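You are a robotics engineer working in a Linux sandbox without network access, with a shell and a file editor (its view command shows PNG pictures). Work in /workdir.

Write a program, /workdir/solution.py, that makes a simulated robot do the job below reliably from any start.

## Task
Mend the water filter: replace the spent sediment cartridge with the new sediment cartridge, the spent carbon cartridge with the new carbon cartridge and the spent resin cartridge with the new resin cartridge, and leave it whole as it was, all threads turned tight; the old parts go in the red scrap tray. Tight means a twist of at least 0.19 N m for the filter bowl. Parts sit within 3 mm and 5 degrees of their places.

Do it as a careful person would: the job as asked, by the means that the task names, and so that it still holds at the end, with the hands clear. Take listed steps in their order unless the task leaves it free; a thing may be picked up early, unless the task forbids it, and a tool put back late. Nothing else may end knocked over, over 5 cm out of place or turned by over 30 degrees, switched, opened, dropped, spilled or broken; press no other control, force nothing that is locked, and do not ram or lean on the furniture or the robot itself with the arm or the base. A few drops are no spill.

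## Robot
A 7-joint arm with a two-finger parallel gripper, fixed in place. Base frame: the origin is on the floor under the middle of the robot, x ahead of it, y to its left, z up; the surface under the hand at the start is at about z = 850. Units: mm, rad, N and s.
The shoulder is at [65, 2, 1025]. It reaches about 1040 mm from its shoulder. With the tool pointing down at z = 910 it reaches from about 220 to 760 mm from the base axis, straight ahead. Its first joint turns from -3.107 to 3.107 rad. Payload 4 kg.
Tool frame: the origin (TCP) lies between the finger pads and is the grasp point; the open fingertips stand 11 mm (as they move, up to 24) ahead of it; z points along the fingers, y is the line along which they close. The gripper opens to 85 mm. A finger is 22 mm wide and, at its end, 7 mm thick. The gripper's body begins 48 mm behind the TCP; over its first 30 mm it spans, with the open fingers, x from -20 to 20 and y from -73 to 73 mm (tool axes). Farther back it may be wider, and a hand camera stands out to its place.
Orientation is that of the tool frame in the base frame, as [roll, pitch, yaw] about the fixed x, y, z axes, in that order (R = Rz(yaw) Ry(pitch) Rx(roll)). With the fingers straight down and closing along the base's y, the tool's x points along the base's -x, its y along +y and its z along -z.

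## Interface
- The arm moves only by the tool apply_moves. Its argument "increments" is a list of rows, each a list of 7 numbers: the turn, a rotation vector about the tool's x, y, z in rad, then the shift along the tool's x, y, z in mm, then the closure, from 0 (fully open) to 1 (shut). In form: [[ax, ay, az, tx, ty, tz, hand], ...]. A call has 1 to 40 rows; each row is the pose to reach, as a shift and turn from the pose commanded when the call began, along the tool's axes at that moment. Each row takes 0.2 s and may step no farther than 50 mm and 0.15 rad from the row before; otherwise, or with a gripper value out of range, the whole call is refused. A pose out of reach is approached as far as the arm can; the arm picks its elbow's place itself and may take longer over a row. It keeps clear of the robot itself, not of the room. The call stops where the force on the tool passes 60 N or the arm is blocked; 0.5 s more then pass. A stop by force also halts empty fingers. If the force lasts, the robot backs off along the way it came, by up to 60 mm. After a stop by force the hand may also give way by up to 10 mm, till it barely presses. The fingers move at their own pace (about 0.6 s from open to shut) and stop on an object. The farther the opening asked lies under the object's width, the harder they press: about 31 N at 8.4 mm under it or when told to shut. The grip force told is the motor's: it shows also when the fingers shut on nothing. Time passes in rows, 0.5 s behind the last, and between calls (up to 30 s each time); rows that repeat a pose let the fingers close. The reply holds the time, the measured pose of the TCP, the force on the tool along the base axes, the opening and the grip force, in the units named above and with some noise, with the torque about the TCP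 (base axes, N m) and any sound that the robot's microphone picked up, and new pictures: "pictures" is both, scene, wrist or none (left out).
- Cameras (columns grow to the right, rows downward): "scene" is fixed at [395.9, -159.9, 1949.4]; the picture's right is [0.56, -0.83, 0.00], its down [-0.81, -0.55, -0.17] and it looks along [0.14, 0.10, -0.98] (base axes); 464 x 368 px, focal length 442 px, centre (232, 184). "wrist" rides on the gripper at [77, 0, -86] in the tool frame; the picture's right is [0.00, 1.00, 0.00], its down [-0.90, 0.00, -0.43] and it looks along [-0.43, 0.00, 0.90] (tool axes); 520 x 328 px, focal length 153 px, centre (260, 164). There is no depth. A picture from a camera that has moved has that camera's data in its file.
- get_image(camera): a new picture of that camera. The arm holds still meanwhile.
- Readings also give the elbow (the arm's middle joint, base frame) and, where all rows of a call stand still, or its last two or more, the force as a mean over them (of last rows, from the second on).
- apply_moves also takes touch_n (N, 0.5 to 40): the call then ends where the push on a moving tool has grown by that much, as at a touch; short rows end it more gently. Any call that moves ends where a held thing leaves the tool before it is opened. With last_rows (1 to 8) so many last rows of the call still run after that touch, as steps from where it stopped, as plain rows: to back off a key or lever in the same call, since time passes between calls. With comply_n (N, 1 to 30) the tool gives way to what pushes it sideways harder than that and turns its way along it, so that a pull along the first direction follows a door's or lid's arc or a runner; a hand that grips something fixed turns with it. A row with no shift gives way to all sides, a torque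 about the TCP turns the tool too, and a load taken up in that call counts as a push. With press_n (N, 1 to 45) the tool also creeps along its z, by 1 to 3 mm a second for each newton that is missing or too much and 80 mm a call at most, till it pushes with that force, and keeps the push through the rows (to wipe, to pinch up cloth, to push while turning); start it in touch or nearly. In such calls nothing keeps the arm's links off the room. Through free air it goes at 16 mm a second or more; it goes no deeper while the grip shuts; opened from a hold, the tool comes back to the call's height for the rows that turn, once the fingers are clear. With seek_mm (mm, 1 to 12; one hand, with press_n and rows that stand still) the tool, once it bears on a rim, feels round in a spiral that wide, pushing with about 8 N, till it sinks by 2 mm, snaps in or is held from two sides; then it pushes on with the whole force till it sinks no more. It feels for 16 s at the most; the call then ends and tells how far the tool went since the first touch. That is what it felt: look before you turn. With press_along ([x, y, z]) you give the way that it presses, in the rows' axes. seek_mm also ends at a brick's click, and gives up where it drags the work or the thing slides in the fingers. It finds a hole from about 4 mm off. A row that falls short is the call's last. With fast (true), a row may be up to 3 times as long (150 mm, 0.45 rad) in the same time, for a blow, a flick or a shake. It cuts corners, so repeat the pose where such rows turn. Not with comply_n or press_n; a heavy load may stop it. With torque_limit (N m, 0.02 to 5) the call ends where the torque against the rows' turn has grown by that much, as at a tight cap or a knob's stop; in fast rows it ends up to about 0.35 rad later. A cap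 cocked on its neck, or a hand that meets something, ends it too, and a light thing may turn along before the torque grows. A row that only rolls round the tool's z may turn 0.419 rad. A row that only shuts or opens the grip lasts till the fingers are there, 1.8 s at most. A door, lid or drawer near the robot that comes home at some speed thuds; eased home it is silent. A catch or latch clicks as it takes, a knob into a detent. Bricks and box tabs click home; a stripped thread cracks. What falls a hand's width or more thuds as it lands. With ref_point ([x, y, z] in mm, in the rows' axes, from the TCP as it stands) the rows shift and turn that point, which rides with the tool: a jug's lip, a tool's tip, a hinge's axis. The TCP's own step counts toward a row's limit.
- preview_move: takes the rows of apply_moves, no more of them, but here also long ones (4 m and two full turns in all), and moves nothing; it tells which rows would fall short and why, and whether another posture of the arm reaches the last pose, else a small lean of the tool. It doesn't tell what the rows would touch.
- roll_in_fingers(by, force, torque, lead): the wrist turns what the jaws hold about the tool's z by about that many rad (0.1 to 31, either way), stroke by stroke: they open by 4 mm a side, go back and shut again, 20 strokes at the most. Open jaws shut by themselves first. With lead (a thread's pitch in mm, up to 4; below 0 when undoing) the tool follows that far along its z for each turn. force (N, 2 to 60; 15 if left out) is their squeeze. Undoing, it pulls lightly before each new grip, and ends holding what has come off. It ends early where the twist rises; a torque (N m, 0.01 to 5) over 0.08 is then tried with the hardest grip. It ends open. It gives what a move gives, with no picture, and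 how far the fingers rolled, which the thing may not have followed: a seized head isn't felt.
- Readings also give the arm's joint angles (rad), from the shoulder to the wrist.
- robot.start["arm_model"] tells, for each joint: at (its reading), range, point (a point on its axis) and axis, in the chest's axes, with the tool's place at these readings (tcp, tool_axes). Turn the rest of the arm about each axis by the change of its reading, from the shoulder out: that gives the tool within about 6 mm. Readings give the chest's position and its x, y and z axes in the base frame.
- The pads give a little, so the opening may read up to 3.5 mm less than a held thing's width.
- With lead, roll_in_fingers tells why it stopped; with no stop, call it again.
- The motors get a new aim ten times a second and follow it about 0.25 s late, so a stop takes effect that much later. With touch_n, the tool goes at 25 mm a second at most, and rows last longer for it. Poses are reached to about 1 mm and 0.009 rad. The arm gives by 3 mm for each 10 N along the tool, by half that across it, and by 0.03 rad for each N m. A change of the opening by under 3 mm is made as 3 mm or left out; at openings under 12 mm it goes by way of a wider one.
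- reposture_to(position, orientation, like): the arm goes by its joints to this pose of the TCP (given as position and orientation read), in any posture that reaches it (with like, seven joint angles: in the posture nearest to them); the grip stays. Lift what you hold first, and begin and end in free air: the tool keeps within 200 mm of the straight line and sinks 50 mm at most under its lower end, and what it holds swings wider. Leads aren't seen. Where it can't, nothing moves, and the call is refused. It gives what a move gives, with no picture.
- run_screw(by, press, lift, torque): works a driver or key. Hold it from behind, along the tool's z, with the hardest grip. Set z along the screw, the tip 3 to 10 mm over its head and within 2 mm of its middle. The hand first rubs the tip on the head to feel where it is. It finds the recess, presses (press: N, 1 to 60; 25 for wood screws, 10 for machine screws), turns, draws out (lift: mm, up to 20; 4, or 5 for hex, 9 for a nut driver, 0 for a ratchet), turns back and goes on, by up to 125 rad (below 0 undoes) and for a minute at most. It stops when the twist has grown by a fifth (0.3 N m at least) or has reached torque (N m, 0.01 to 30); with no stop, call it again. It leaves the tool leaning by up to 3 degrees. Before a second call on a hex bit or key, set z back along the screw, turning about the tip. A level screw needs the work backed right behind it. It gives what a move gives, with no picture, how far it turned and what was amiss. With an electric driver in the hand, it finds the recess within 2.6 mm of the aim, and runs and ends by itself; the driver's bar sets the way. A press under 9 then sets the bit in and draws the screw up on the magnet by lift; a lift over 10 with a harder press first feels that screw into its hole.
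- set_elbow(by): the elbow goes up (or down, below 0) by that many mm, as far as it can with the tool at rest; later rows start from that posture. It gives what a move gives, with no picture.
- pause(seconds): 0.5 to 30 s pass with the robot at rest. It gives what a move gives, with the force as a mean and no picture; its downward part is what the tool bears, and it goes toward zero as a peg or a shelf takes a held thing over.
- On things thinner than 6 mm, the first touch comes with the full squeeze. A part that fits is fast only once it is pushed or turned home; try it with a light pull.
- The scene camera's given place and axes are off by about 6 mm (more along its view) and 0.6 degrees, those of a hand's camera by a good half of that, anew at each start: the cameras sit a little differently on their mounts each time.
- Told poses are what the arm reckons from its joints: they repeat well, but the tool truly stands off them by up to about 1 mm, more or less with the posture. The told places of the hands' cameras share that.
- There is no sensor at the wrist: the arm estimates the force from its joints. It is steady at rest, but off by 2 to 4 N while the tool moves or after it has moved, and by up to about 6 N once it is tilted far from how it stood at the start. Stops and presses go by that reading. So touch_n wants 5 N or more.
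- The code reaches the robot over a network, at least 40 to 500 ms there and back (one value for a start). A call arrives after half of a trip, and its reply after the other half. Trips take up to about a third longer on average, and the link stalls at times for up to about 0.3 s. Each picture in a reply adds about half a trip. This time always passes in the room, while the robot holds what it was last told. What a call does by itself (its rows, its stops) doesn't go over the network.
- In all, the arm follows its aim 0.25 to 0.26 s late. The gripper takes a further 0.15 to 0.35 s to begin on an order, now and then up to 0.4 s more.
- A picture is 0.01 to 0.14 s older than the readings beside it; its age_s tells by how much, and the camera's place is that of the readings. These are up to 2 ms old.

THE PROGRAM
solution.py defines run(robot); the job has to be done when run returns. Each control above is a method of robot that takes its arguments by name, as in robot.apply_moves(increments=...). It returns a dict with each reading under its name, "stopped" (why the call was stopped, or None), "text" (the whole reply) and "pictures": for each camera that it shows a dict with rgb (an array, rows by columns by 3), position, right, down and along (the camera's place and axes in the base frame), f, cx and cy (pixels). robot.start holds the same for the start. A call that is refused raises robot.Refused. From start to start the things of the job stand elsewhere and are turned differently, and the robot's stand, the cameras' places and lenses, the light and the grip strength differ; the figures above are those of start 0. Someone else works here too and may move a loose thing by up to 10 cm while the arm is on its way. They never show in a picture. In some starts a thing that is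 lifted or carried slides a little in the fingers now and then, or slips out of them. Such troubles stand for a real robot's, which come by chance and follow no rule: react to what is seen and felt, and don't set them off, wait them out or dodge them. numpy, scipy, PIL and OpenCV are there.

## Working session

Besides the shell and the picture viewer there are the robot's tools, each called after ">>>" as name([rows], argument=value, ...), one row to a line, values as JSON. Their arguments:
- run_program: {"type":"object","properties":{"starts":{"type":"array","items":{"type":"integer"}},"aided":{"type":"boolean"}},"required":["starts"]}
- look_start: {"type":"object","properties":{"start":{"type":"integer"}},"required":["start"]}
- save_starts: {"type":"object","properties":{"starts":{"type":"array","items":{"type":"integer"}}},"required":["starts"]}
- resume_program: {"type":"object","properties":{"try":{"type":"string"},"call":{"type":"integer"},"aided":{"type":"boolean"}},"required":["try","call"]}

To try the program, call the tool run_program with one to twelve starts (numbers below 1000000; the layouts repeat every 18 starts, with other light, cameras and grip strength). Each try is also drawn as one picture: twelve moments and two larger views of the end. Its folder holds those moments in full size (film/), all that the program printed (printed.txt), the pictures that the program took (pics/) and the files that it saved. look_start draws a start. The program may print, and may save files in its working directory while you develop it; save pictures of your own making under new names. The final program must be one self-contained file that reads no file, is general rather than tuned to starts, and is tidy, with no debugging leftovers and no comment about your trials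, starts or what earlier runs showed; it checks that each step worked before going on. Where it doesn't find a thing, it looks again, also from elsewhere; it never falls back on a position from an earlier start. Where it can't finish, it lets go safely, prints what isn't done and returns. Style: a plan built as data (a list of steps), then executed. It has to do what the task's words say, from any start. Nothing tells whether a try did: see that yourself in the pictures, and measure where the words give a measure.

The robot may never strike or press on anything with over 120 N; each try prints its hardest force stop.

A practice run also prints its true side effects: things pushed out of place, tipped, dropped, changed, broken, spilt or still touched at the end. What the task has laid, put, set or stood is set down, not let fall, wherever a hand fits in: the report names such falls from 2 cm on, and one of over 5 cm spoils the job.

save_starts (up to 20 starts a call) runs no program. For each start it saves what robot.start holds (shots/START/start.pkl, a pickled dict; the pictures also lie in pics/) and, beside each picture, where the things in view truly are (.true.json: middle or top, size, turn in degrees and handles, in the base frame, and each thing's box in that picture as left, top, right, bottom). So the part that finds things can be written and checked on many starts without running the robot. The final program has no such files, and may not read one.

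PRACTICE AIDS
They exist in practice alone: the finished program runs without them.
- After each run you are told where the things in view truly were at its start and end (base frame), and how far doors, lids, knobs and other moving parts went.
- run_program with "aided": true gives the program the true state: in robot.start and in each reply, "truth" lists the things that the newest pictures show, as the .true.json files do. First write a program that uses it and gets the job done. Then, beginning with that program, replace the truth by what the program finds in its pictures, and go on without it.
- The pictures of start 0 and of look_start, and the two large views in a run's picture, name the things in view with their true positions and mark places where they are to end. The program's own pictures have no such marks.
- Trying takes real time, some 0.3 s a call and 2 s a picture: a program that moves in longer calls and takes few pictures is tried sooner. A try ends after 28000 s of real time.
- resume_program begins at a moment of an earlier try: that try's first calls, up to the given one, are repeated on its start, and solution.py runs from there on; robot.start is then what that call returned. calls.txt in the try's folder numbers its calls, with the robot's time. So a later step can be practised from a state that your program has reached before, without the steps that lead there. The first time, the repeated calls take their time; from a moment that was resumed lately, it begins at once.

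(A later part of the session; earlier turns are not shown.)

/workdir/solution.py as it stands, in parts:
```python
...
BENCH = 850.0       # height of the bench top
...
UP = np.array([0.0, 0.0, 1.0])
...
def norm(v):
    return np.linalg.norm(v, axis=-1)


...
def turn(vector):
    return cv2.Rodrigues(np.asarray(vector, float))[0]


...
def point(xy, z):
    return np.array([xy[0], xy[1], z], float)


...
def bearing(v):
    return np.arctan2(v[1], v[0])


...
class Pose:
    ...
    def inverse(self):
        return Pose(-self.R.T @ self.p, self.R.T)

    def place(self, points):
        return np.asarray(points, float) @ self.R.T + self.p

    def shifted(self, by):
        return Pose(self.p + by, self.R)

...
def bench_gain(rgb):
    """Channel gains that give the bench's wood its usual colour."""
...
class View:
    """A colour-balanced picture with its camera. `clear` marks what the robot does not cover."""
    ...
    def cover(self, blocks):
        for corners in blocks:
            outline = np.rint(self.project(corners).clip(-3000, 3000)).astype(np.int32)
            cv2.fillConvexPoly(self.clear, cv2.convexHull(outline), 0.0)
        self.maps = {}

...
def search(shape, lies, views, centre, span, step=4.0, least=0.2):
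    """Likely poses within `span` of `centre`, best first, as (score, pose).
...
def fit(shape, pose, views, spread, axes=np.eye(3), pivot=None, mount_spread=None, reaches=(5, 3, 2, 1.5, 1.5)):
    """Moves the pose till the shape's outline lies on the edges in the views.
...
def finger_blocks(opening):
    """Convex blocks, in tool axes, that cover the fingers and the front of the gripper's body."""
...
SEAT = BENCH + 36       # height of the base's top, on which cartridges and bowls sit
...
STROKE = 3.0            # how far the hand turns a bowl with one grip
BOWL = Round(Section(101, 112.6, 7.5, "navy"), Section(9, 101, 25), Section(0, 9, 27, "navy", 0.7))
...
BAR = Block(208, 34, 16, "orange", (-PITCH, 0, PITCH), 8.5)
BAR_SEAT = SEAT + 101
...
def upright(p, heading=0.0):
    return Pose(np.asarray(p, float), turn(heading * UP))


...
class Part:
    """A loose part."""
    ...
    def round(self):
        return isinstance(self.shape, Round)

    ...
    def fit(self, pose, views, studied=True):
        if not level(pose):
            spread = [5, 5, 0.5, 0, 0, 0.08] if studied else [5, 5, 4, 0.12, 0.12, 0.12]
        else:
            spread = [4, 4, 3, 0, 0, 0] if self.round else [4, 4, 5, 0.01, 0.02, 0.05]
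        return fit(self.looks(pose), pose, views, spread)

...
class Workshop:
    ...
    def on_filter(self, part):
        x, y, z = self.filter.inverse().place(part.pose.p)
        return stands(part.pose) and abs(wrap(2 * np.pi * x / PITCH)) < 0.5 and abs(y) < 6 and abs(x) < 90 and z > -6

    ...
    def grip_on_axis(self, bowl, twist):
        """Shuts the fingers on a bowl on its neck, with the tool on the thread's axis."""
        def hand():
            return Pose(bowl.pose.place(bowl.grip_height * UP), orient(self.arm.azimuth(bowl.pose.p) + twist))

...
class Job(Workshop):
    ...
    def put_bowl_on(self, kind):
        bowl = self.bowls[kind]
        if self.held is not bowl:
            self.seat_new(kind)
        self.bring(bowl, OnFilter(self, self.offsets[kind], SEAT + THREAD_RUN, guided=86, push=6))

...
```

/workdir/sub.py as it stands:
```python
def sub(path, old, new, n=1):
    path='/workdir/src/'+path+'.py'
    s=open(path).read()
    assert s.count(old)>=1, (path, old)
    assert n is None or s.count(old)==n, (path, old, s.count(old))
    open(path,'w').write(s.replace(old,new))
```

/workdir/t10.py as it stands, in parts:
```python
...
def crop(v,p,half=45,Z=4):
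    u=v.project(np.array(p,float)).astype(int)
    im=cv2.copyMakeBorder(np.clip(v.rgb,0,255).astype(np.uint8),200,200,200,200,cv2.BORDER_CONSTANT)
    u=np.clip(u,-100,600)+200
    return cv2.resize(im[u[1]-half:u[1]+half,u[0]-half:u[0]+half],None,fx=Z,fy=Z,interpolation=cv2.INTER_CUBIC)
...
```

```bash
cd /workdir && cat poses.py | head -30; python3 poses.py 034_start156 296 480 | cut -c1-170; cat src/goals.py | sed -n 1,200p | grep -n "class OnFilter" -A62
```

```text
"""TCP poses of the wrist pictures of a final-build try"""
import sys,glob,json,numpy as np
run,a,b=sys.argv[1],float(sys.argv[2]),float(sys.argv[3])
L=[l.split() for l in open(f'runs/{run}/calls.txt')]
gets=[(int(l[0]),float(l[1])) for l in L if l[3]=='get_image']
fs=sorted(glob.glob(f'runs/{run}/pics/*.json'),key=lambda p:int(p.split('/')[-1].split('_')[0])); fs=[f for f in fs if '/000_' not in f and 'true' not in f]
C=np.array([[0,1,0],[-.9017,0,-.4323],[-.4323,0,.9017]]).T
for (n,t),f in zip(gets,fs):
    if a<=t<=b and 'wrist' in f:
        j=json.load(open(f)); R=np.array([j['right'],j['down'],j['along']]).T@C.T; p=np.array(j['position'])-R@[77,0,-86]
        print(n,t,f.split('/')[-1][:-11],p.round(),R[:,2].round(2),'h%.0f'%np.degrees(np.arctan2(R[1,0],R[0,0])))
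162 296.8 192 [ 576.   60. 1048.] [ 0.3   0.03 -0.95] h7
164 300.3 194 [577.  61. 994.] [ 0.29  0.03 -0.95] h7
167 305.2 198 [577.  60. 944.] [ 0.29  0.03 -0.95] h7
169 307.7 200 [577.  60. 945.] [ 0.3   0.03 -0.95] h7
172 312.8 203 [ 592.  -41. 1108.] [ 0.3   0.   -0.95] h1
175 317.1 206 [ 735.   14. 1097.] [ 0.3   0.   -0.95] h1
180 326.4 212 [ 735.   12. 1011.] [ 0.3   0.01 -0.95] h1
182 328.7 214 [ 736.   13. 1012.] [ 0.3   0.01 -0.95] h1
185 336.8 218 [ 737.   14. 1004.] [ 0.3   0.   -0.95] h1
188 342.8 221 [ 592.  -42. 1121.] [ 0.3   0.   -0.95] h1
191 347.2 224 [ 734.   14. 1095.] [ 0.3   0.01 -0.95] h2
196 357.4 230 [ 735.   16. 1004.] [ 0.3   0.01 -0.95] h1
198 359.6 232 [ 736.   16. 1004.] [ 0.3   0.01 -0.95] h2
201 369.9 235 [ 736.   16. 1004.] [ 0.29  0.   -0.96] h2
204 375.9 238 [ 593.  -42. 1122.] [ 0.29  0.   -0.96] h2
207 380.2 242 [ 734.   15. 1094.] [ 0.3   0.01 -0.95] h2
214 392.6 249 [ 734.   17. 1004.] [ 0.3   0.01 -0.95] h2
216 395.0 251 [ 734.   17. 1004.] [ 0.3   0.01 -0.95] h2
219 414.7 255 [ 733.   19. 1004.] [ 0.26 -0.01 -0.97] h-1
222 420.7 258 [ 593.  -41. 1121.] [ 0.29  0.   -0.96] h1
225 425.1 261 [ 743.   26. 1093.] [ 0.3   0.01 -0.95] h2
228 428.3 264 [ 743.   25. 1092.] [ 0.3   0.01 -0.95] h1
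230 430.5 266 [ 743.   25. 1092.] [ 0.3   0.01 -0.95] h1
233 450.3 270 [ 737.   24. 1089.] [ 0.31  0.01 -0.95] h1
237 456.0 274 [ 601.  -33. 1121.] [ 0.29  0.02 -0.96] h2
240 460.4 277 [ 743.   25. 1094.] [ 0.3   0.01 -0.95] h2
244 468.5 281 [ 743.   26. 1011.] [ 0.29  0.01 -0.96] h2
246 470.8 283 [ 743.   26. 1010.] [ 0.3   0.01 -0.95] h3
249 479.6 287 [ 744.   23. 1003.] [ 0.31  0.01 -0.95] h2
116:class OnFilter(Goal):
117-    """At a station of the filter (the middle one, for the bar), with the part's foot at `height`."""
118-    twists, fitted = (0.0,), True
119-
120-    def __init__(self, job, offset, height, guided, push):
121-        self.job, self.offset, self.height = job, offset, height
122-        self.guided = guided
123-        self.push = push    # the force that presses the part home
124-
125-    def pose(self):
126-        return (self.job.filter @ Pose(np.array([self.offset, 0, 0]))).at_height(self.height)
127-
128-    def places(self, part, clutter):
129-        return [(self.pose(), 0)]
130-
131-    def lookout(self, part, place):
132-        middle = self.job.filter.p
133-        back = -direction(self.job.arm.azimuth(middle))
134-        if not part.round:
135-            back = place.R[:, 1] * np.sign(place.R[:, 1] @ back)
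136-        return Pose(middle + (90 if part.round else 65) * back, place.R)
137-
138-    def review(self, part, place, view):
139-        before = self.pose()
140-        self.job.find_filter_again([view])
141-        after = self.pose()
142-        if norm(after.p - before.p) > 25:
143-            return None
144-        return place.turned(wrap(after.heading - before.heading) * UP, place.p).shifted(after.p - place.p)
145-
146-    def holds(self, part):
147-        off = self.pose().inverse() @ part.pose
148-        askew = 0 if part.round else abs(np.sin(off.heading))
149-        return stands(part.pose) and norm(off.p[:2]) < 2.5 and -THREAD_RUN < off.p[2] < 4 and askew < 0.04
```

```bash
cd /workdir && python3 -c "
from PIL import Image
d='runs/034_start156/pics/'
names=['200','206','214','218','232','283']
ims=[Image.open(d+n+'_wrist.png').convert('RGB').crop((160,60,360,300)).resize((600,720),Image.LANCZOS) for n in names]
W=Image.new('RGB',(1800,1440))
for i,m in enumerate(ims): W.paste(m,((i%3)*600,(i//3)*720))
W.resize((1500,1200),Image.LANCZOS).save('v/c156.png')
"; sed -n 160,260p runs/034_start156/calls.txt | cut -c1-150 | awk '{print $1,$2,$4,$5,$6,$7,$8,$9}' | sed -n 8,45p
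```

```text
167 305.2 get_image     
168 307.4 apply_moves     
169 307.7 get_image     
170 309.2 apply_moves     
171 312.5 apply_moves     
172 312.8 get_image     
173 315.4 apply_moves     
174 316.8 apply_moves     
175 317.1 get_image     
176 318.5 apply_moves     
177 319.7 apply_moves     
178 323.7 apply_moves     
179 326.1 apply_moves     
180 326.4 get_image     
181 328.4 apply_moves     
182 328.7 get_image     
183 334.7 apply_moves     
184 336.4 apply_moves     
185 336.8 get_image     
186 339.7 apply_moves     
187 342.4 apply_moves     
188 342.8 get_image     
189 345.4 apply_moves     
190 346.8 apply_moves     
191 347.2 get_image     
192 348.6 apply_moves     
193 349.8 apply_moves     
194 353.8 apply_moves     
195 357.1 apply_moves     
196 357.4 get_image     
197 359.3 apply_moves     
198 359.6 get_image     
199 367.9 apply_moves     
200 369.6 apply_moves     
201 369.9 get_image     
202 372.9 apply_moves     
203 375.6 apply_moves     
204 375.9 get_image     
```

View /workdir/v/c156.png

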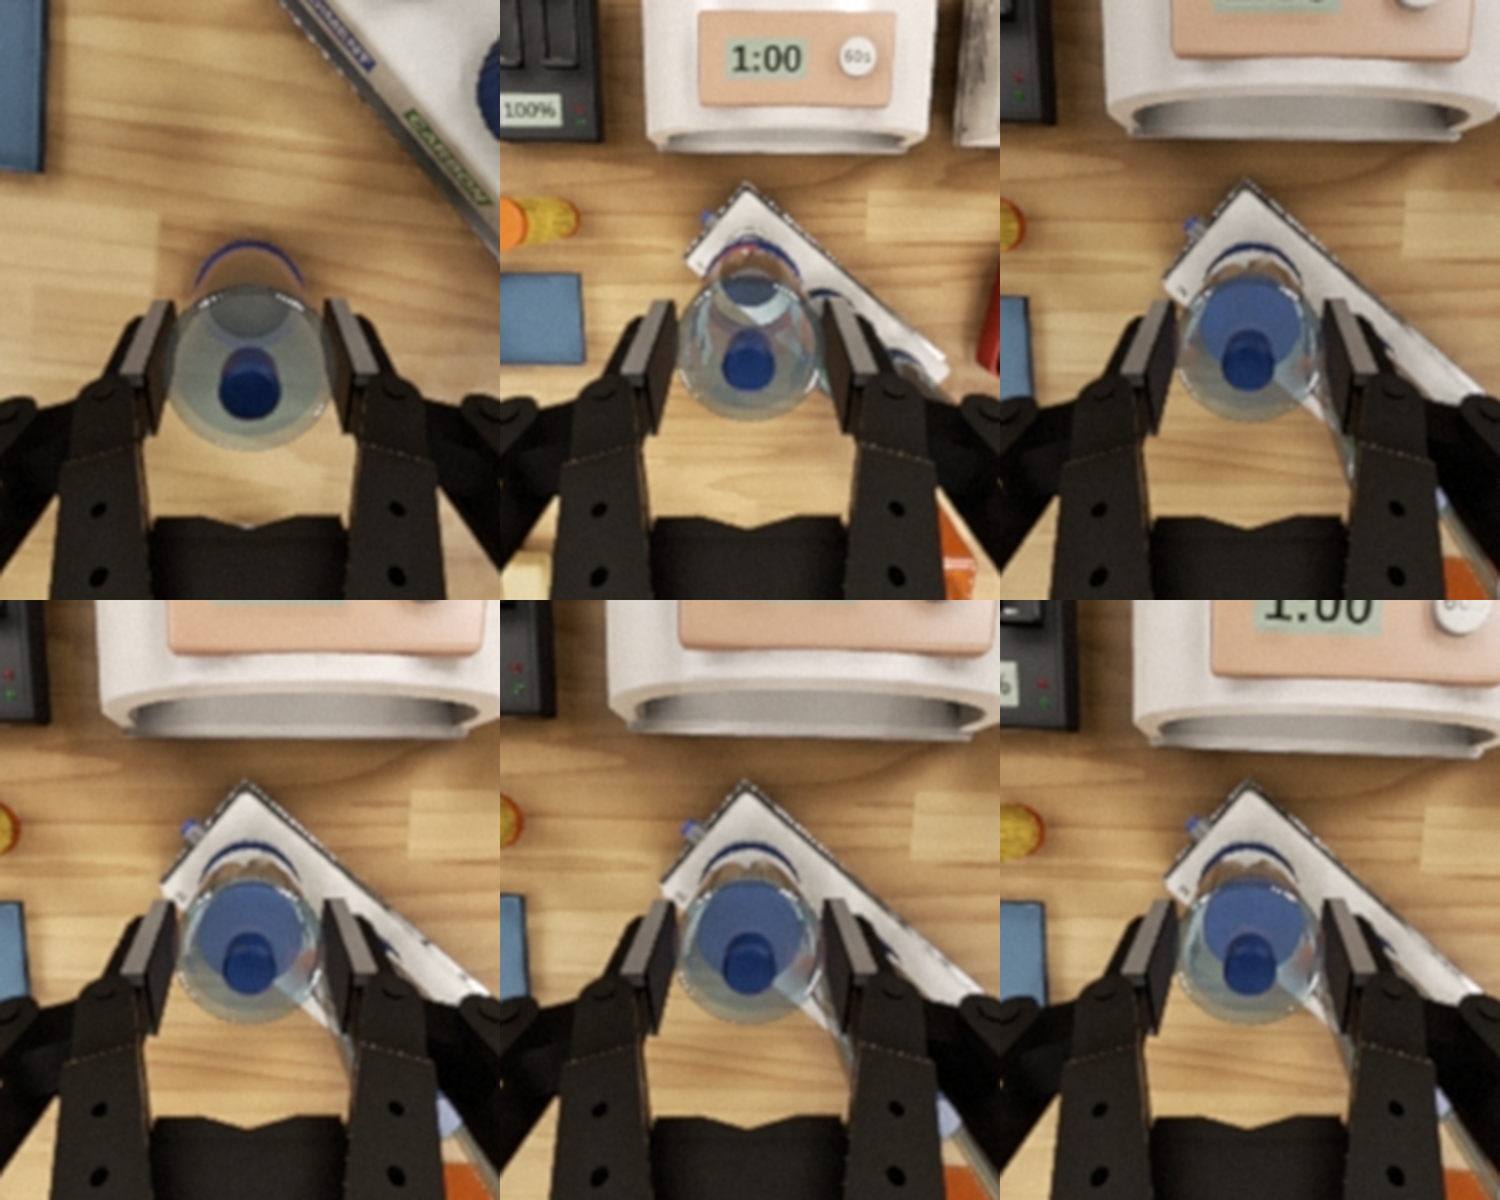

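```bash
cd /workdir && cat src/eyes.py | sed -n 1,400p | grep -v '^\s*$' | sed -n 1,150p; cat off.py | head -40
```

```text
# ----------------------------------------------------------------------------
# The cameras, and a map of what stands on the bench
# ----------------------------------------------------------------------------
CLASH = 1000.0
class Eyes:
    def __init__(self, robot, arm):
        self.robot, self.arm = robot, arm
        self.gain = {"scene": np.ones(3), "wrist": np.ones(3)}
        self.mount = {"scene": np.zeros(6), "wrist": np.zeros(6)}
        self.recent = []
    def look(self, camera="wrist"):
        reply = self.robot.get_image(camera=camera)
        picture = reply["pictures"][camera]
        gain = bench_gain(picture["rgb"])
        if gain is not None:
            self.gain[camera] = gain
        robot_blocks = self.arm.hand_blocks() if camera == "wrist" else self.arm.arm_blocks()
        view = View(picture, self.gain[camera], self.mount[camera], robot_blocks)
        trace("view", view, camera, reply)
        return view
    def survey(self):
        """Pictures of both cameras, which are kept for the map."""
        views = [self.look("wrist"), self.look("scene")]
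        self.recent = self.recent[-4:] + views
        return views
class Clutter:
    """How high things stand on the bench. Space is empty where the wood shows through it."""
    CELL = 6.0
    FINE = 3    # known things are drawn this many times finer
    def __init__(self, views, centre):
        steps = np.arange(-900, 901, self.CELL)
        self.cells = lattice(centre[0] + steps, centre[1] + steps, BENCH).reshape(len(steps), len(steps), 3)
        self.tops = np.zeros(self.cells.shape[:2], np.float32)
        self.known = np.zeros((self.FINE * len(steps),) * 2, np.float32)
        standing = np.ones(self.tops.shape, bool)
        for ground, heights in (("wood", range(0, 36, 12)), ("wood or red", range(36, 260, 12))):
            masks = [cv2.erode(cv2.medianBlur(view.colour(ground), 5), np.ones((5, 5))) for view in views]
            for height in heights:
                points = self.cells[standing] + height * UP
                shown = [sample(mask, view.project(points)) for mask, view in zip(masks, views)]
                standing[standing] = np.max(shown, axis=0) < 0.5
                self.tops[standing] = height + 6
        self.bare = self.tops == 0
        for view in views[-2:]:
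            doubt = (view.sees(self.cells) > 0.9) & (view.shows("wood", self.cells) < 0.15)
            self.bare &= cv2.medianBlur(doubt.astype(np.uint8), 3) == 0
    def add(self, things):
        """Puts in known things, and works out the berth for tall things and the bare wood round each cell."""
        for shape, pose in things:
            self.known = np.maximum(self.known, self.heights_of(shape, pose, fine=self.FINE))
        disc = cv2.getStructuringElement(cv2.MORPH_ELLIPSE, (7, 7))
        self.berth = cv2.dilate((self.tops + 12) * (self.tops > 45), disc)
        free = self.bare & (self.known[::self.FINE, ::self.FINE] == 0)
        self.room = self.CELL * cv2.distanceTransform(free.astype(np.uint8), cv2.DIST_L2, 5)
    def heights_of(self, shape, pose, margin=0.0, fine=1):
        corners = pose.place(shape.hull(margin))
        heights = np.zeros(np.multiply(fine, self.tops.shape), np.float32)
        outline = cv2.convexHull(np.rint(fine * self.index(corners)).astype(np.int32))
        return cv2.fillConvexPoly(heights, outline, float(corners[:, 2].max() - BENCH))
    def index(self, points):
        return (points - self.cells[0, 0])[..., 1::-1] / self.CELL
    def leave_out(self, shape, pose, margin):
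        self.tops[self.heights_of(shape, pose, margin) > 0] = 0
    def depth(self, points):
        """How deep the points lie, all told, in what stands on the bench."""
        index, heights = self.index(points), np.maximum(points[..., 2] - BENCH, 3)
        seen = np.clip(sample(self.tops, index) - heights, 0, 30)
        near = np.clip(sample(self.berth, index) - heights, 0, 20)
        known = np.clip(sample(self.known, self.FINE * index) - heights, 0, 30)
        return (seen + 0.4 * near + 3 * known).sum(axis=-1)
    def intrusion(self, points):
        """The same, but a clash with a known thing counts far more."""
        known = sample(self.known, self.FINE * self.index(points))
        return self.depth(points) + CLASH * (known > np.maximum(points[..., 2] - BENCH, 3)).any(axis=-1)
"""offline access to a dev run: job state + views"""
import os,sys,glob,json,re,time,types,io,numpy as np
from PIL import Image
S=types.ModuleType('solution'); sys.modules['solution']=S
os.makedirs('/tmp/off',exist_ok=True); src=open('/workdir/solution.py').read(); os.chdir('/tmp/off'); exec(compile(src,'solution.py','exec'),S.__dict__); os.chdir('/workdir')
S._LOG=sys.stdout; S._T['robot']=None
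globals().update({k:v for k,v in S.__dict__.items() if not k.startswith('__')})
def views(run,mounts=None):
    """(call, camera, loader) of all pictures"""
    files=sorted(glob.glob(f'runs/{run}/pics/*.png')); files=files[2:] if '/000_' in files[0] else files; op=85; out=[]
    for l in open(f'runs/{run}/log.txt'):
        w=l.split()
        if len(w)<3: continue
        if w[1]=='arm': op=float(re.search(r' o([\d.]+) ',l).group(1))
        if w[1]=='view' and w[2][0]=='#': out.append((int(w[2][1:]),w[3],files[int(w[5])-1],op))
    return out
def load_view(entry,mount):
    _,cam,f,op=entry
    j=json.load(open(f.replace('.png','.json'))); j['rgb']=np.array(Image.open(f).convert('RGB'))
    g=bench_gain(j['rgb']); v=View(j,g if g is not None else np.ones(3),mount[cam],[])
    if cam=='wrist':
        c=Pose(np.array([77.,0,-86]),np.array([[0,1,0],[-.9017,0,-.4323],[-.4323,0,.9017]]).T)
        v.hand=v.told@c.inverse(); v.cover([v.hand.place(b) for b in finger_blocks(op)])
    return v
def state(run,call):
    job,title,S._T['truth']=S._Up(open(f'runs/{run}/state_{call}.pkl','rb')).load()
    vs=[e for e in views(run) if e[0]<=call]
    pairs=[e for k,e in enumerate(vs) if e[1]=='scene' or (k+1<len(vs) and vs[k+1][1]=='scene')]
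    job.eyes.recent=[load_view(e,job.eyes.mount) for e in pairs[-6:]]
    return job
def calls(run): return sorted(int(f.split('_')[-1][:-4]) for f in glob.glob(f'runs/{run}/state_*.pkl'))
```

```bash
cd /workdir && grep -v '^\s*$' src/view.py | sed -n 1,110p; grep -n "BOWL\b" -A12 src/shapes.py | sed -n 1,40p
```

```text
# ----------------------------------------------------------------------------
# Pictures
# ----------------------------------------------------------------------------
WOOD_RGB = np.array([200.0, 160.0, 105.0], np.float32)
def ramp(x, zero, one):
    return np.clip((x - zero) / (one - zero), 0, 1)
def band(x, a, b, c, d):
    return np.minimum(ramp(x, a, b), ramp(x, d, c))
# How surely a pixel has a colour, from hue (degrees), saturation and value.
COLOURS = {
    "wood": lambda h, s, v: band(h, 25, 28, 41, 45) * band(s, 0.29, 0.35, 0.68, 0.76) * ramp(v, 0.25, 0.35),
    "orange": lambda h, s, v: (band(h, 11, 15, 27, 32) * ramp(v, 0.2, 0.35)
                               * ramp(s + ramp(h, 29, 23) * 0.3, 0.6, 0.72)),
    "red": lambda h, s, v: band(h, -15, -5, 12, 16) * ramp(s, 0.4, 0.55) * ramp(v, 0.15, 0.3),
    "green": lambda h, s, v: band(h, 75, 92, 140, 165) * ramp(s, 0.22, 0.38) * ramp(v, 0.08, 0.15),
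    "blue": lambda h, s, v: (band(h, 203, 211, 240, 260) * ramp(v, 0.04, 0.1)
                             * ramp(s + ramp(v, 0.55, 0.75) * 0.32, 0.45, 0.58)),
    "navy": lambda h, s, v: band(h, 200, 212, 250, 275) * ramp(s, 0.2, 0.4) * ramp(v, 0.03, 0.08),
    "white": lambda h, s, v: ramp(s, 0.45, 0.33) * ramp(v, 0.3, 0.42),
    "grey": lambda h, s, v: ramp(s, 0.38, 0.26) * ramp(v, 0.12, 0.22),
    "dim": lambda h, s, v: ramp(v, 0.55, 0.4),
    "black": lambda h, s, v: ramp(v, 0.26, 0.14),
    "yellow": lambda h, s, v: band(h, 28, 34, 55, 65) * ramp(s, 0.62, 0.75) * ramp(v, 0.12, 0.22),
    "brown": lambda h, s, v: ramp(v, 0.55, 0.42) * np.maximum(band(h, 0, 10, 60, 90), ramp(v, 0.2, 0.1)),
}
def to_hsv(rgb):
    h, s, v = cv2.split(cv2.cvtColor(rgb / 255, cv2.COLOR_RGB2HSV))
    return (h + 30) % 360 - 30, s, v
def bench_gain(rgb):
    """Channel gains that give the bench's wood its usual colour."""
    pixels = rgb[::2, ::2].reshape(-1, 3).astype(np.float32)
    r, g, b = pixels.T
    wood = (r > 1.08 * g) & (r < 1.55 * g) & (g > 1.25 * b) & (g < 2.2 * b) & (r > 70)
    if wood.sum() < 500:
        return None
    return WOOD_RGB / np.median(pixels[wood], axis=0)
def sample(image, uv):
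    """Bilinear values at pixel positions of any shape; zero outside the picture."""
    flat = uv.reshape(-1, 2).clip(-9, 9999).astype(np.float32)
    pad = 1000 - len(flat) % 1000
    grid = np.vstack([flat, np.zeros((pad, 2), np.float32)]).reshape(-1, 1000, 2)
    values = cv2.remap(image, grid, None, cv2.INTER_LINEAR)
    return values.reshape(-1, *image.shape[2:])[:len(flat)].reshape(*uv.shape[:-1], *image.shape[2:])
class View:
    """A colour-balanced picture with its camera. `clear` marks what the robot does not cover."""
    def __init__(self, picture, gain, mount, robot_blocks):
        self.rgb = picture["rgb"].astype(np.float32) * gain.astype(np.float32)
        u, _, vt = np.linalg.svd(np.array([picture[k] for k in ("right", "down", "along")], float))
        self.told = Pose(np.array(picture["position"], float), (u @ vt).T)
        self.f = picture["f"]
        self.centre = np.array([picture["cx"], picture["cy"]]) - 0.5
        self.hsv = to_hsv(cv2.GaussianBlur(self.rgb, (0, 0), 0.6))
        self.maps = {}
        self.clear = np.ones(self.rgb.shape[:2], np.float32)
        self.clear[[0, 1, -2, -1]] = self.clear[:, [0, 1, -2, -1]] = 0
        self.remount(mount)
        self.cover(robot_blocks)
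    def remount(self, mount):
        """Shifts and turns the camera from its told place, along its own axes."""
        self.camera = self.told @ Pose(mount[:3], turn(mount[3:]))
    def cover(self, blocks):
        for corners in blocks:
            outline = np.rint(self.project(corners).clip(-3000, 3000)).astype(np.int32)
            cv2.fillConvexPoly(self.clear, cv2.convexHull(outline), 0.0)
        self.maps = {}
    def project(self, points):
        local = (points - self.camera.p) @ self.camera.R
        return self.centre + self.f * local[..., :2] / np.maximum(local[..., 2:], 1e-3)
    def colour(self, name):
        if name not in self.maps:
            either = np.max([COLOURS[one](*self.hsv) for one in name.split(" or ")], axis=0)
            self.maps[name] = (either * self.clear).astype(np.float32)
        return self.maps[name]
    def shows(self, name, points):
        return sample(self.colour(name), self.project(points))
    def sees(self, points):
        return sample(self.clear, self.project(points))
    def edges(self, uv, outward, colour, reach):
        """How far along `outward` the border of a patch of `colour` lies; NaN where there is none."""
        steps = np.arange(-reach - 2, reach + 2.01, 0.5)
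        line = uv[:, None] + steps[:, None] * outward[:, None]
        along = outward[:, None, ::-1] * [1, -1]
        rgb = sum(sample(self.rgb, line + k * along) for k in (-0.8, 0, 0.8)) / 3
        inside, clear = sample(self.colour(colour), line), sample(self.clear, line)
        slope = norm(rgb[:, 4:-2] - rgb[:, 2:-4])
        merit = (slope[:, 1:-1] * np.maximum(inside[:, :-8], inside[:, 1:-7]) * (1 - 0.6 * inside[:, 8:])
                 * np.minimum(clear[:, :-8], clear[:, 8:]) * np.exp(-0.5 * (steps[4:-4] / reach) ** 2))
        merit *= (slope[:, 1:-1] >= slope[:, :-2]) & (slope[:, 1:-1] >= slope[:, 2:])
        best, rows = merit.argmax(axis=1), np.arange(len(uv))
        before, peak, after = (slope[rows, best + k] for k in range(3))
        offset = steps[4 + best] + 0.25 * (after - before) / np.maximum(2 * peak - before - after, 1e-3)
        return np.where(merit[rows, best] > 5, offset, np.nan)
```

```bash
cd /workdir && grep -n "class Row" -B2 -A14 src/shapes.py | head -5; grep -n "^BOWL" -A10 src/*.py | head -30; grep -n "^SEAT\|^THREAD_RUN\|^BENCH\|^BAR_SEAT" src/*.py; grep -n "^def fit" -A52 src/shapes.py | grep -v '^\d*-\s*$'; grep -n "def looks" -A8 src/parts.py; cat build.py | head -30
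```

```text
159-
160-
161:class Row:
162-    """Round parts that stand in a row along x."""
163-
src/parts.py:16:BOWL = Round(Section(101, 112.6, 7.5, "navy"), Section(9, 101, 25), Section(0, 9, 27, "navy", 0.7))
src/parts.py-17-FALLEN_BOWL = Round(Section(101, 112.6, 7.5, "navy", 0.3), Section(16, 101, 24, "grey"), Section(0, 16, 28, "navy"))
src/parts.py-18-BAR = Block(208, 34, 16, "orange", (-PITCH, 0, PITCH), 8.5)
src/parts.py-19-BAR_SEAT = SEAT + 101
src/parts.py-20-TRAY = Block(208, 128, 30, "red")
src/parts.py-21-TRAY_FLOOR = BENCH + 4
src/parts.py-22-TRAY_WALLS = ([(Block(208, 6, 30, "red"), Pose(np.array([0, y, 0]))) for y in (-62, 62)]
src/parts.py-23-              + [(Block(6, 128, 30, "red"), Pose(np.array([x, 0, 0]))) for x in (-102, 102)])
src/parts.py-24-FILTER_BASE = [Block(272, 96, SEAT - BENCH, "white"), Block(300, 24, SEAT - BENCH, "white")]
src/parts.py-25-
src/parts.py-26-
src/head0.py:21:BENCH = 850.0       # height of the bench top
src/parts.py:10:SEAT = BENCH + 36       # height of the base's top, on which cartridges and bowls sit
src/parts.py:11:THREAD_RUN = 7.4        # how much higher a bowl sits before it is screwed down
src/parts.py:19:BAR_SEAT = SEAT + 101
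259:def fit(shape, pose, views, spread, axes=np.eye(3), pivot=None, mount_spread=None, reaches=(5, 3, 2, 1.5, 1.5)):
260-    """Moves the pose till the shape's outline lies on the edges in the views.
261-
262-    `spread` is how far it may be off: three shifts and three turns (about `pivot`) along `axes`.
263-    With `mount_spread`, the camera's place on its mount is fitted as well.
264-    """
265-    pivot = middle_of(shape, pose) if pivot is None else pivot
266-    scale = np.concatenate([spread, [0.3], np.zeros(6) if mount_spread is None else mount_spread])
267-    free = np.flatnonzero(scale)
268-    x = np.zeros(13)
269-
270-    def posed(x):
271-        if mount_spread is not None:
272-            for view in views:
273-                view.remount(x[7:])
274-        return pose.turned(axes @ x[3:6], pivot).shifted(axes @ x[:3])
275-
276-    def misses(x):
277-        now = posed(x)
278-        return np.concatenate([dot(view.project(now.place(m[:, :3])) - m[:, 3:5], m[:, 5:]) + x[6]
279-                               for view, m in zip(views, marks)])
280-
281-    for reach in reaches:
282-        marks, expected = zip(*(border_marks(shape, posed(x), view, reach) for view in views))
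283-        for softness in (reach / 2, reach / 3, reach / 4):
284-            miss = misses(x)
285-            slopes = np.array([(misses(x + 1e-3 * scale[k] * np.eye(13)[k]) - miss) / 1e-3 for k in free])
286-            weighted = slopes / (1 + (miss / softness) ** 2)
287-            x[free] -= scale[free] * np.linalg.solve(weighted @ slopes.T + np.eye(len(free)),
288-                                                     weighted @ miss + x[free] / scale[free])
289-    count = int((abs(misses(x)) < 0.7).sum())
290-    return Fit(posed(x), count / max(sum(expected), 1), count, x[7:])
119:    def looks(self, pose):
120-        """The shape that it shows in this pose."""
121-        return FALLEN_BOWL if self.shape is BOWL and pose.axis[2] < 0.8 else self.shape
122-
123-    def lies(self, fallen):
124-        """The ways in which it may lie, over the origin, in groups that look alike."""
125-        def tilted(tilts):
126-            return [resting(self.shape, turn(heading * UP) @ turn(tilt))
127-                    for tilt in tilts for heading in np.arange(40) * np.pi / 20]
"""build.py | build.py final | build.py [resume RUN:CALL[:NSTEPS] ...] [extra pieces]"""
import sys,re,base64
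args=sys.argv[1:]
names=['head0','geom','view','shapes','motion','eyes','parts','goals','job']
src='\n\n\n'.join(open(f'src/{n}.py').read().strip('\n') for n in names)+'\n'
if 'final' in args:
    src=re.sub(r'^ *trace\(.*\)\n','',src,flags=re.M).replace('import pickle\n','')
else:
    src+='\n\n'+open('src/trace.py').read()
    if args[:1]==['resume']:
        cases=[]
        for a in [a for a in args if ':' in a]:
            run,call,n=(a.split(':')+['1'])[:3]
            clock=[float(l.split()[1]) for l in open(f'runs/{run}/calls.txt') if l.split()[0]==call][0]
            cases.append((clock,int(call),int(n),base64.b64encode(open(f'runs/{run}/state_{call}.pkl','rb').read())))
        src+=f'''
def _run(robot):
    import base64
    _,call,n,blob=min({cases!r},key=lambda c:abs(c[0]-robot.start['clock']))
    _T['robot']=robot; _N[0]=call+1
    job,title,_T['truth']=_Up(_io.BytesIO(base64.b64decode(blob))).load()
    for p in job.parts: p.pulls=[]; p.bumps=getattr(p,'bumps',[]); p.size=p.__dict__.get('size') or p.__dict__['width']
    job.arm.note(robot.pause(seconds=0.5))
    if job.held and not job.arm.load_width: job.recover(Dropped('x'))
    else: job.rise(); job.eyes.survey()
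    plan=build_plan(); k=[s.title for s in plan].index(title)
    for step in plan[k:k+n]:
        if not execute(job,Step(step.title,step.action,step.arguments,3),robot): print('FAILED',step.title); break
'''
        args=[a for a in args[1:] if ':' not in a]grep: warning: stray \ before d
```

```bash
cd /workdir && cat > replay.py <<'E'
"""offline: calibrate from a final-build try's pictures; helpers"""
import sys,glob,json,types,numpy as np
from PIL import Image
S=types.ModuleType('solution'); sys.modules['solution']=S
exec(compile(open('/workdir/solution.py').read(),'solution.py','exec'),S.__dict__)
globals().update({k:v for k,v in S.__dict__.items() if not k.startswith('__')})
CAM=Pose(np.array([77.,0,-86]),np.array([[0,1,0],[-.9017,0,-.4323],[-.4323,0,.9017]]).T)
def wrists(run): return [int(f.split('/')[-1].split('_')[0]) for f in sorted(glob.glob(f'runs/{run}/pics/*_wrist.png'))]
def load(run,n,mount=np.zeros(6),op=85):
    f=f'runs/{run}/pics/{n:03d}_wrist'; j=json.load(open(f+'.json')); j['rgb']=np.array(Image.open(f+'.png').convert('RGB'))
    g=bench_gain(j['rgb']); v=View(j,g if g is not None else np.ones(3),mount,[])
    v.hand=v.told@CAM.inverse(); v.cover([v.hand.place(b) for b in finger_blocks(op)]); return v
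def calib(run):
    ns=wrists(run)[:12]; vs=[load(run,n) for n in ns]
    k=[i for i,v in enumerate(vs) if abs(v.hand.p[2]-1055)<28][0]
    views=vs[k-1:k+4]
    lies=[upright(BAR_SEAT*UP,a) for a in np.arange(45)*np.pi/45]
    pose=search(BAR,lies,[views[0]],np.array([65.,0,1025]),900,least=0.5)[0][1]
    bar=fit(BAR,pose,views[:1],[8,8,0,0,0,.05]).pose
    return fit(BAR,bar,views,[8,8,.5,0,0,.05],mount_spread=[3,3,6,.006,.006,.006],reaches=(10,8,6,4,3,2,1.5,1.5))
E
cat > /tmp/t.py <<'E'
import sys; sys.path.insert(0,'/workdir')
from replay import *
run='034_start156'; c=calib(run); print(c.support,c.mount.round(3),c.pose.p.round(1),c.pose.heading)
part=Part('b',BOWL,50,92,screwed=True)
v=load(run,198,c.mount,68); f=fit(BOWL,upright(point(v.hand.p,BENCH),0),[v],[4,4,0.3,0,0,0]); print('bench',f.pose.p.round(1),f.support)
v=load(run,200,c.mount,49); hold=v.hand.inverse()@f.pose
for n in [n for n in wrists(run) if 200<=n<=287]:
    v=load(run,n,c.mount,49); hand=v.hand; expected=hand@hold
    axes=turn(bearing(np.cross(hand.R[:,1],UP))*UP)
    def refit(pose,spread): return fit(BOWL,pose,[v],spread,axes,hand.p,reaches=(3,2,1.5))
    fs=[refit(expected.shifted(-s*UP),[0,.5,4,0,0,0]) for s in (0,-4,4,8,12,16)]
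    best=max(fs,key=lambda f:f.count-.3*norm(f.pose.p-expected.p)); fr=refit(best.pose,[2,.5,3,0,0,0])
    print(n,'hand',hand.p.round(),' '.join('%d/%.0f'%(f.count,f.pose.p[2]) for f in fs),'| free %d'%fr.count,end=' ')
    if fr.count>1.4*best.count+3: best=fr
    pose=best.pose if best.support>.4 else expected
    hold=hand.inverse()@pose; print('-> %.2f'%best.support,pose.p.round(1),'grip %.1f'%(hand.p[2]-pose.p[2]))
E
cd /workdir && python3 /tmp/t.py
```

```text
0.9137709137709138 [ 0.169  1.924 -0.57  -0.005 -0.     0.005] [682.6 -49.  987. ] 0.8672270692417439
bench [576.2  60.9 850. ] 0.8309859154929577
200 hand [577.  60. 945.] 60/850 61/850 61/850 61/850 37/847 22/839 | free 61 -> 0.87 [576.3  60.3 849.9] grip 95.0
203 hand [ 592.  -41. 1108.] 25/1015 24/1015 27/1009 35/1000 43/999 42/999 | free 52 -> 0.61 [591.8 -41.2 998.7] grip 109.4
206 hand [ 735.   14. 1097.] 46/988 44/988 45/988 46/988 25/984 19/973 | free 45 -> 0.65 [734.3  13.8 987.9] grip 109.5
212 hand [ 735.   12. 1011.] 46/902 46/902 48/902 48/902 49/902 16/890 | free 53 -> 0.69 [734.8  13.3 901.6] grip 109.5
214 hand [ 736.   13. 1012.] 46/902 46/902 46/902 46/902 46/902 13/888 | free 46 -> 0.65 [736.1  13.5 902. ] grip 109.5
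218 hand [ 737.   14. 1004.] 52/897 53/897 53/897 52/896 53/896 16/884 | free 62 -> 0.76 [737.1  14.1 896.4] grip 107.4
221 hand [ 592.  -42. 1121.] 63/1014 62/1014 62/1014 62/1014 53/1013 17/1003 | free 58 -> 0.90 [ 592.4  -41.6 1014. ] grip 106.9
224 hand [ 734.   14. 1095.] 63/988 64/988 63/988 63/988 31/981 30/978 | free 63 -> 0.91 [733.8  13.9 988.4] grip 107.0
230 hand [ 735.   16. 1004.] 50/897 50/897 50/896 50/896 50/896 18/886 | free 53 -> 0.71 [735.9  16.  896.6] grip 107.1
232 hand [ 736.   16. 1004.] 50/897 50/897 50/897 50/897 50/896 20/887 | free 61 -> 0.71 [735.5  16.1 896.8] grip 107.1
235 hand [ 736.   16. 1004.] 55/897 55/897 54/897 54/897 53/897 20/887 | free 63 -> 0.79 [734.9  15.7 896.7] grip 107.0
238 hand [ 593.  -42. 1122.] 56/1015 57/1015 56/1015 56/1015 47/1014 19/1004 | free 60 -> 0.81 [ 591.8  -41.6 1014.8] grip 106.7
242 hand [ 734.   15. 1094.] 62/987 62/987 62/987 61/987 29/980 26/977 | free 61 -> 0.89 [733.3  15.3 987.4] grip 106.8
249 hand [ 734.   17. 1004.] 51/897 51/897 51/897 51/897 50/897 20/886 | free 52 -> 0.73 [734.1  18.  896.9] grip 107.1
251 hand [ 734.   17. 1004.] 51/897 51/897 50/897 51/897 51/897 19/886 | free 56 -> 0.73 [733.7  17.9 896.8] grip 107.1
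255 hand [ 733.   19. 1004.] 42/897 44/897 44/897 32/889 29/888 25/884 | free 53 -> 0.63 [728.7  19.  897.1] grip 106.6
258 hand [ 593.  -41. 1121.] 41/1017 40/1017 40/1017 9/1008 7/1004 3/998 | free 42 -> 0.59 [ 591.9  -41.6 1017.2] grip 103.9
261 hand [ 743.   26. 1093.] 45/989 45/989 45/989 41/989 13/979 11/975 | free 46 -> 0.64 [743.1  25.7 989.2] grip 104.0
264 hand [ 743.   25. 1092.] 48/988 49/988 46/987 44/987 18/978 17/975 | free 47 -> 0.70 [742.2  25.3 987.8] grip 104.0
266 hand [ 743.   25. 1092.] 49/987 49/988 49/987 49/987 16/978 15/974 | free 48 -> 0.70 [742.5  25.4 987.6] grip 104.1
270 hand [ 737.   24. 1089.] 50/982 49/982 51/982 52/982 31/980 25/971 | free 50 -> 0.74 [738.2  24.2 982.2] grip 106.5
274 hand [ 601.  -33. 1121.] 54/1014 54/1014 54/1014 55/1014 25/1007 21/1003 | free 54 -> 0.79 [ 600.2  -32.8 1014.2] grip 106.4
277 hand [ 743.   25. 1094.] 54/988 51/988 54/988 54/988 31/979 31/974 | free 54 -> 0.77 [742.8  24.6 987.7] grip 106.5
281 hand [ 743.   26. 1011.] 63/904 63/904 63/904 63/904 63/904 20/894 | free 62 -> 0.90 [742.2  25.9 904.1] grip 106.4
283 hand [ 743.   26. 1010.] 52/904 52/904 52/904 52/904 52/904 17/891 | free 54 -> 0.74 [743.4  26.1 903.8] grip 106.4
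287 hand [ 744.   23. 1003.] 48/896 48/896 48/896 48/896 48/896 16/886 | free 51 -> 0.69 [744.6  24.  896.3] grip 106.9
```

```bash
cd /workdir && sed -n 123,145p src/parts.py; cat sub.py; sed -n 1,22p src/head0.py
```

```text
    def lies(self, fallen):
        """The ways in which it may lie, over the origin, in groups that look alike."""
        def tilted(tilts):
            return [resting(self.shape, turn(heading * UP) @ turn(tilt))
                    for tilt in tilts for heading in np.arange(40) * np.pi / 20]

        if not self.round:
            return [[upright(z * UP, a) for z in (BENCH, BAR_SEAT, BAR_SEAT + 12) for a in np.arange(45) * np.pi / 45],
                    tilted([(0, 0.2, 0), (0, 0.6, 0), (1.0, 0, 0), (np.pi / 2, 0, 0)])]
        if not fallen:
            return [[upright((BENCH + 2) * UP)]]
        sides = tilted([(0, -np.pi / 2 + slope, 0) for slope in (0, -0.4, 0.4)])
        return [[upright(z * UP) for z in (BENCH + 2, SEAT + 4)],
                sides + [lie.shifted((SEAT - BENCH) * UP) for lie in sides[:40]]]

    def fit(self, pose, views, studied=True):
        if not level(pose):
            spread = [5, 5, 0.5, 0, 0, 0.08] if studied else [5, 5, 4, 0.12, 0.12, 0.12]
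        else:
            spread = [4, 4, 3, 0, 0, 0] if self.round else [4, 4, 5, 0.01, 0.02, 0.05]
        return fit(self.looks(pose), pose, views, spread)

    def holds(self, pose):
def sub(path, old, new, n=1):
    path='/workdir/src/'+path+'.py'
    s=open(path).read()
    assert s.count(old)>=1, (path, old)
    assert n is None or s.count(old)==n, (path, old, s.count(old))
    open(path,'w').write(s.replace(old,new))
"""Mends the water filter: each of its three spent cartridges is replaced with a new one.

The steady bar is lifted off and laid aside. Then, station by station, the bowl is unscrewed and
stood on the bench, the spent cartridge goes into the red scrap tray, the new one is seated, and
the bowl is put back and screwed tight. The bar goes back on last.

Parts are found by fitting their shapes to the pictures. Each is looked at again before it is
gripped, while it is held and after it is let go; one that was moved or has fallen is sought anew.

Units are mm, rad and N; places are in the robot's base frame.
"""

import pickle
from dataclasses import dataclass, field

import cv2
import numpy as np
from scipy.spatial.transform import Rotation

FULL_OPEN = 85.0
BENCH = 850.0       # height of the bench top
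```

```bash
cd /workdir && diff -r src src_027 && python3 - <<'E'
from sub import sub
sub('job','*((8, 4) if goal.fitted else (20, 8))','*((8, 6) if goal.fitted else (20, 8))')
sub('job','    tries: int = 8\n','    tries: int = 12\n')
sub('job','''        bowl = self.bowls[kind]
        self.grip_on_axis(bowl, STROKE / 2)
''','''        bowl = self.bowls[kind]
        if self.held or bowl.pose is None or not self.on_filter(bowl):
            self.put_bowl_on(kind)
        self.grip_on_axis(bowl, STROKE / 2)
''')
E
python3 build.py final && diff solution.py final_027.py; python3 -m py_compile solution.py && echo ok
```

```text
Only in src: first.py
1940 lines
ok
```

```bash
cd /workdir && python3 - <<'E'
from sub import sub
sub('job','*((8, 4) if goal.fitted else (20, 8))','*((8, 6) if goal.fitted else (20, 8))')
sub('job','    tries: int = 8\n','    tries: int = 12\n')
sub('job','''        bowl = self.bowls[kind]
        self.grip_on_axis(bowl, STROKE / 2)
''','''        bowl = self.bowls[kind]
        if self.held or bowl.pose is None or not self.on_filter(bowl):
            self.put_bowl_on(kind)
        self.grip_on_axis(bowl, STROKE / 2)
''')
E
python3 build.py final; diff solution.py final_027.py; python3 -m py_compile solution.py && echo ok; cat summ.py
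```

```text
1942 lines
1669c1669
<         clear, depth, leeway = goal.guided + 9, *((8, 6) if goal.fitted else (20, 8))
---
>         clear, depth, leeway = goal.guided + 9, *((8, 4) if goal.fitted else (20, 8))
1852,1853d1851
<         if self.held or bowl.pose is None or not self.on_filter(bowl):
<             self.put_bowl_on(kind)
1896c1894
<     tries: int = 12
---
>     tries: int = 8
ok
import sys,glob,re,numpy as np
for run in sorted(glob.glob(f'runs/{sys.argv[1]}*'),key=lambda r:int(r.split('start')[1])):
    L=open(run+'/log.txt').read().split('\n'); out=[]; step=''; worst={}; low={}
    for l in L:
        w=l.split()
        if len(w)<2: continue
        if w[1]=='step': step=l[18:]
        if w[1]=='mishap' or 'MOVED' in l: out.append(re.sub(' +',' ',l.replace('view ','').replace(' cartridge',''))[:110])
        if 'it sank' in l or 'since the first' in l: out.append(f'{w[0]} seek {step}')
        if 'blocked' in l or '60 N' in l: out.append(f'{w[0]} BLOCK {step}')
        if w[1] in('hold','measure','filter','tray','calibrate'):
            m=re.search(r' ([01]\.\d\d) (\d+) ',l)
            if m and float(m.group(1))<low.get(w[1],(9,))[0]: low[w[1]]=(float(m.group(1)),w[0])
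            m=re.search(r'ERR\[(.*?)\]',l)
            if m:
                e=np.array(m.group(1).split(),float); e=np.linalg.norm(e[:2])
                if e>worst.get(w[1],(0,))[0]: worst[w[1]]=(round(float(e),1),w[0])
        if w[1]=='hold':
            m=re.search(r'chg \[(.*?)\]',l); c=np.array(m.group(1).split(),float)
            if np.linalg.norm(c)>2.5: out.append(f'{w[0]} slide{c}')
    rolls=[l.split()[-1] for l in L if 'torque asked' in l]
    print(run[5:],'err',*[f'{k[0]}{v[0]}@{v[1]}' for k,v in worst.items()],'| sup',*[f'{k[0]}{v[0]}@{v[1]}' for k,v in low.items()],'| rolls',*rolls)
    if out: print('    ','; '.join(out)[:int(sys.argv[2]) if len(sys.argv)>2 else 700])
```

```bash
cd /workdir && python3 - <<'E'
from sub import sub
sub('job','bowl.pose is None or not self.on_filter(bowl):','bowl.pose is None or bowl.pose.p[2] < SEAT - 6:')
E
python3 build.py final; diff solution.py final_027.py; python3 -m py_compile solution.py && echo ok; grep -c "trace\|pickle\|open(" solution.py
```

```text
1942 lines
1669c1669
<         clear, depth, leeway = goal.guided + 9, *((8, 6) if goal.fitted else (20, 8))
---
>         clear, depth, leeway = goal.guided + 9, *((8, 4) if goal.fitted else (20, 8))
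1852,1853d1851
<         if self.held or bowl.pose is None or bowl.pose.p[2] < SEAT - 6:
<             self.put_bowl_on(kind)
1896c1894
<     tries: int = 12
---
>     tries: int = 8
ok
0
```

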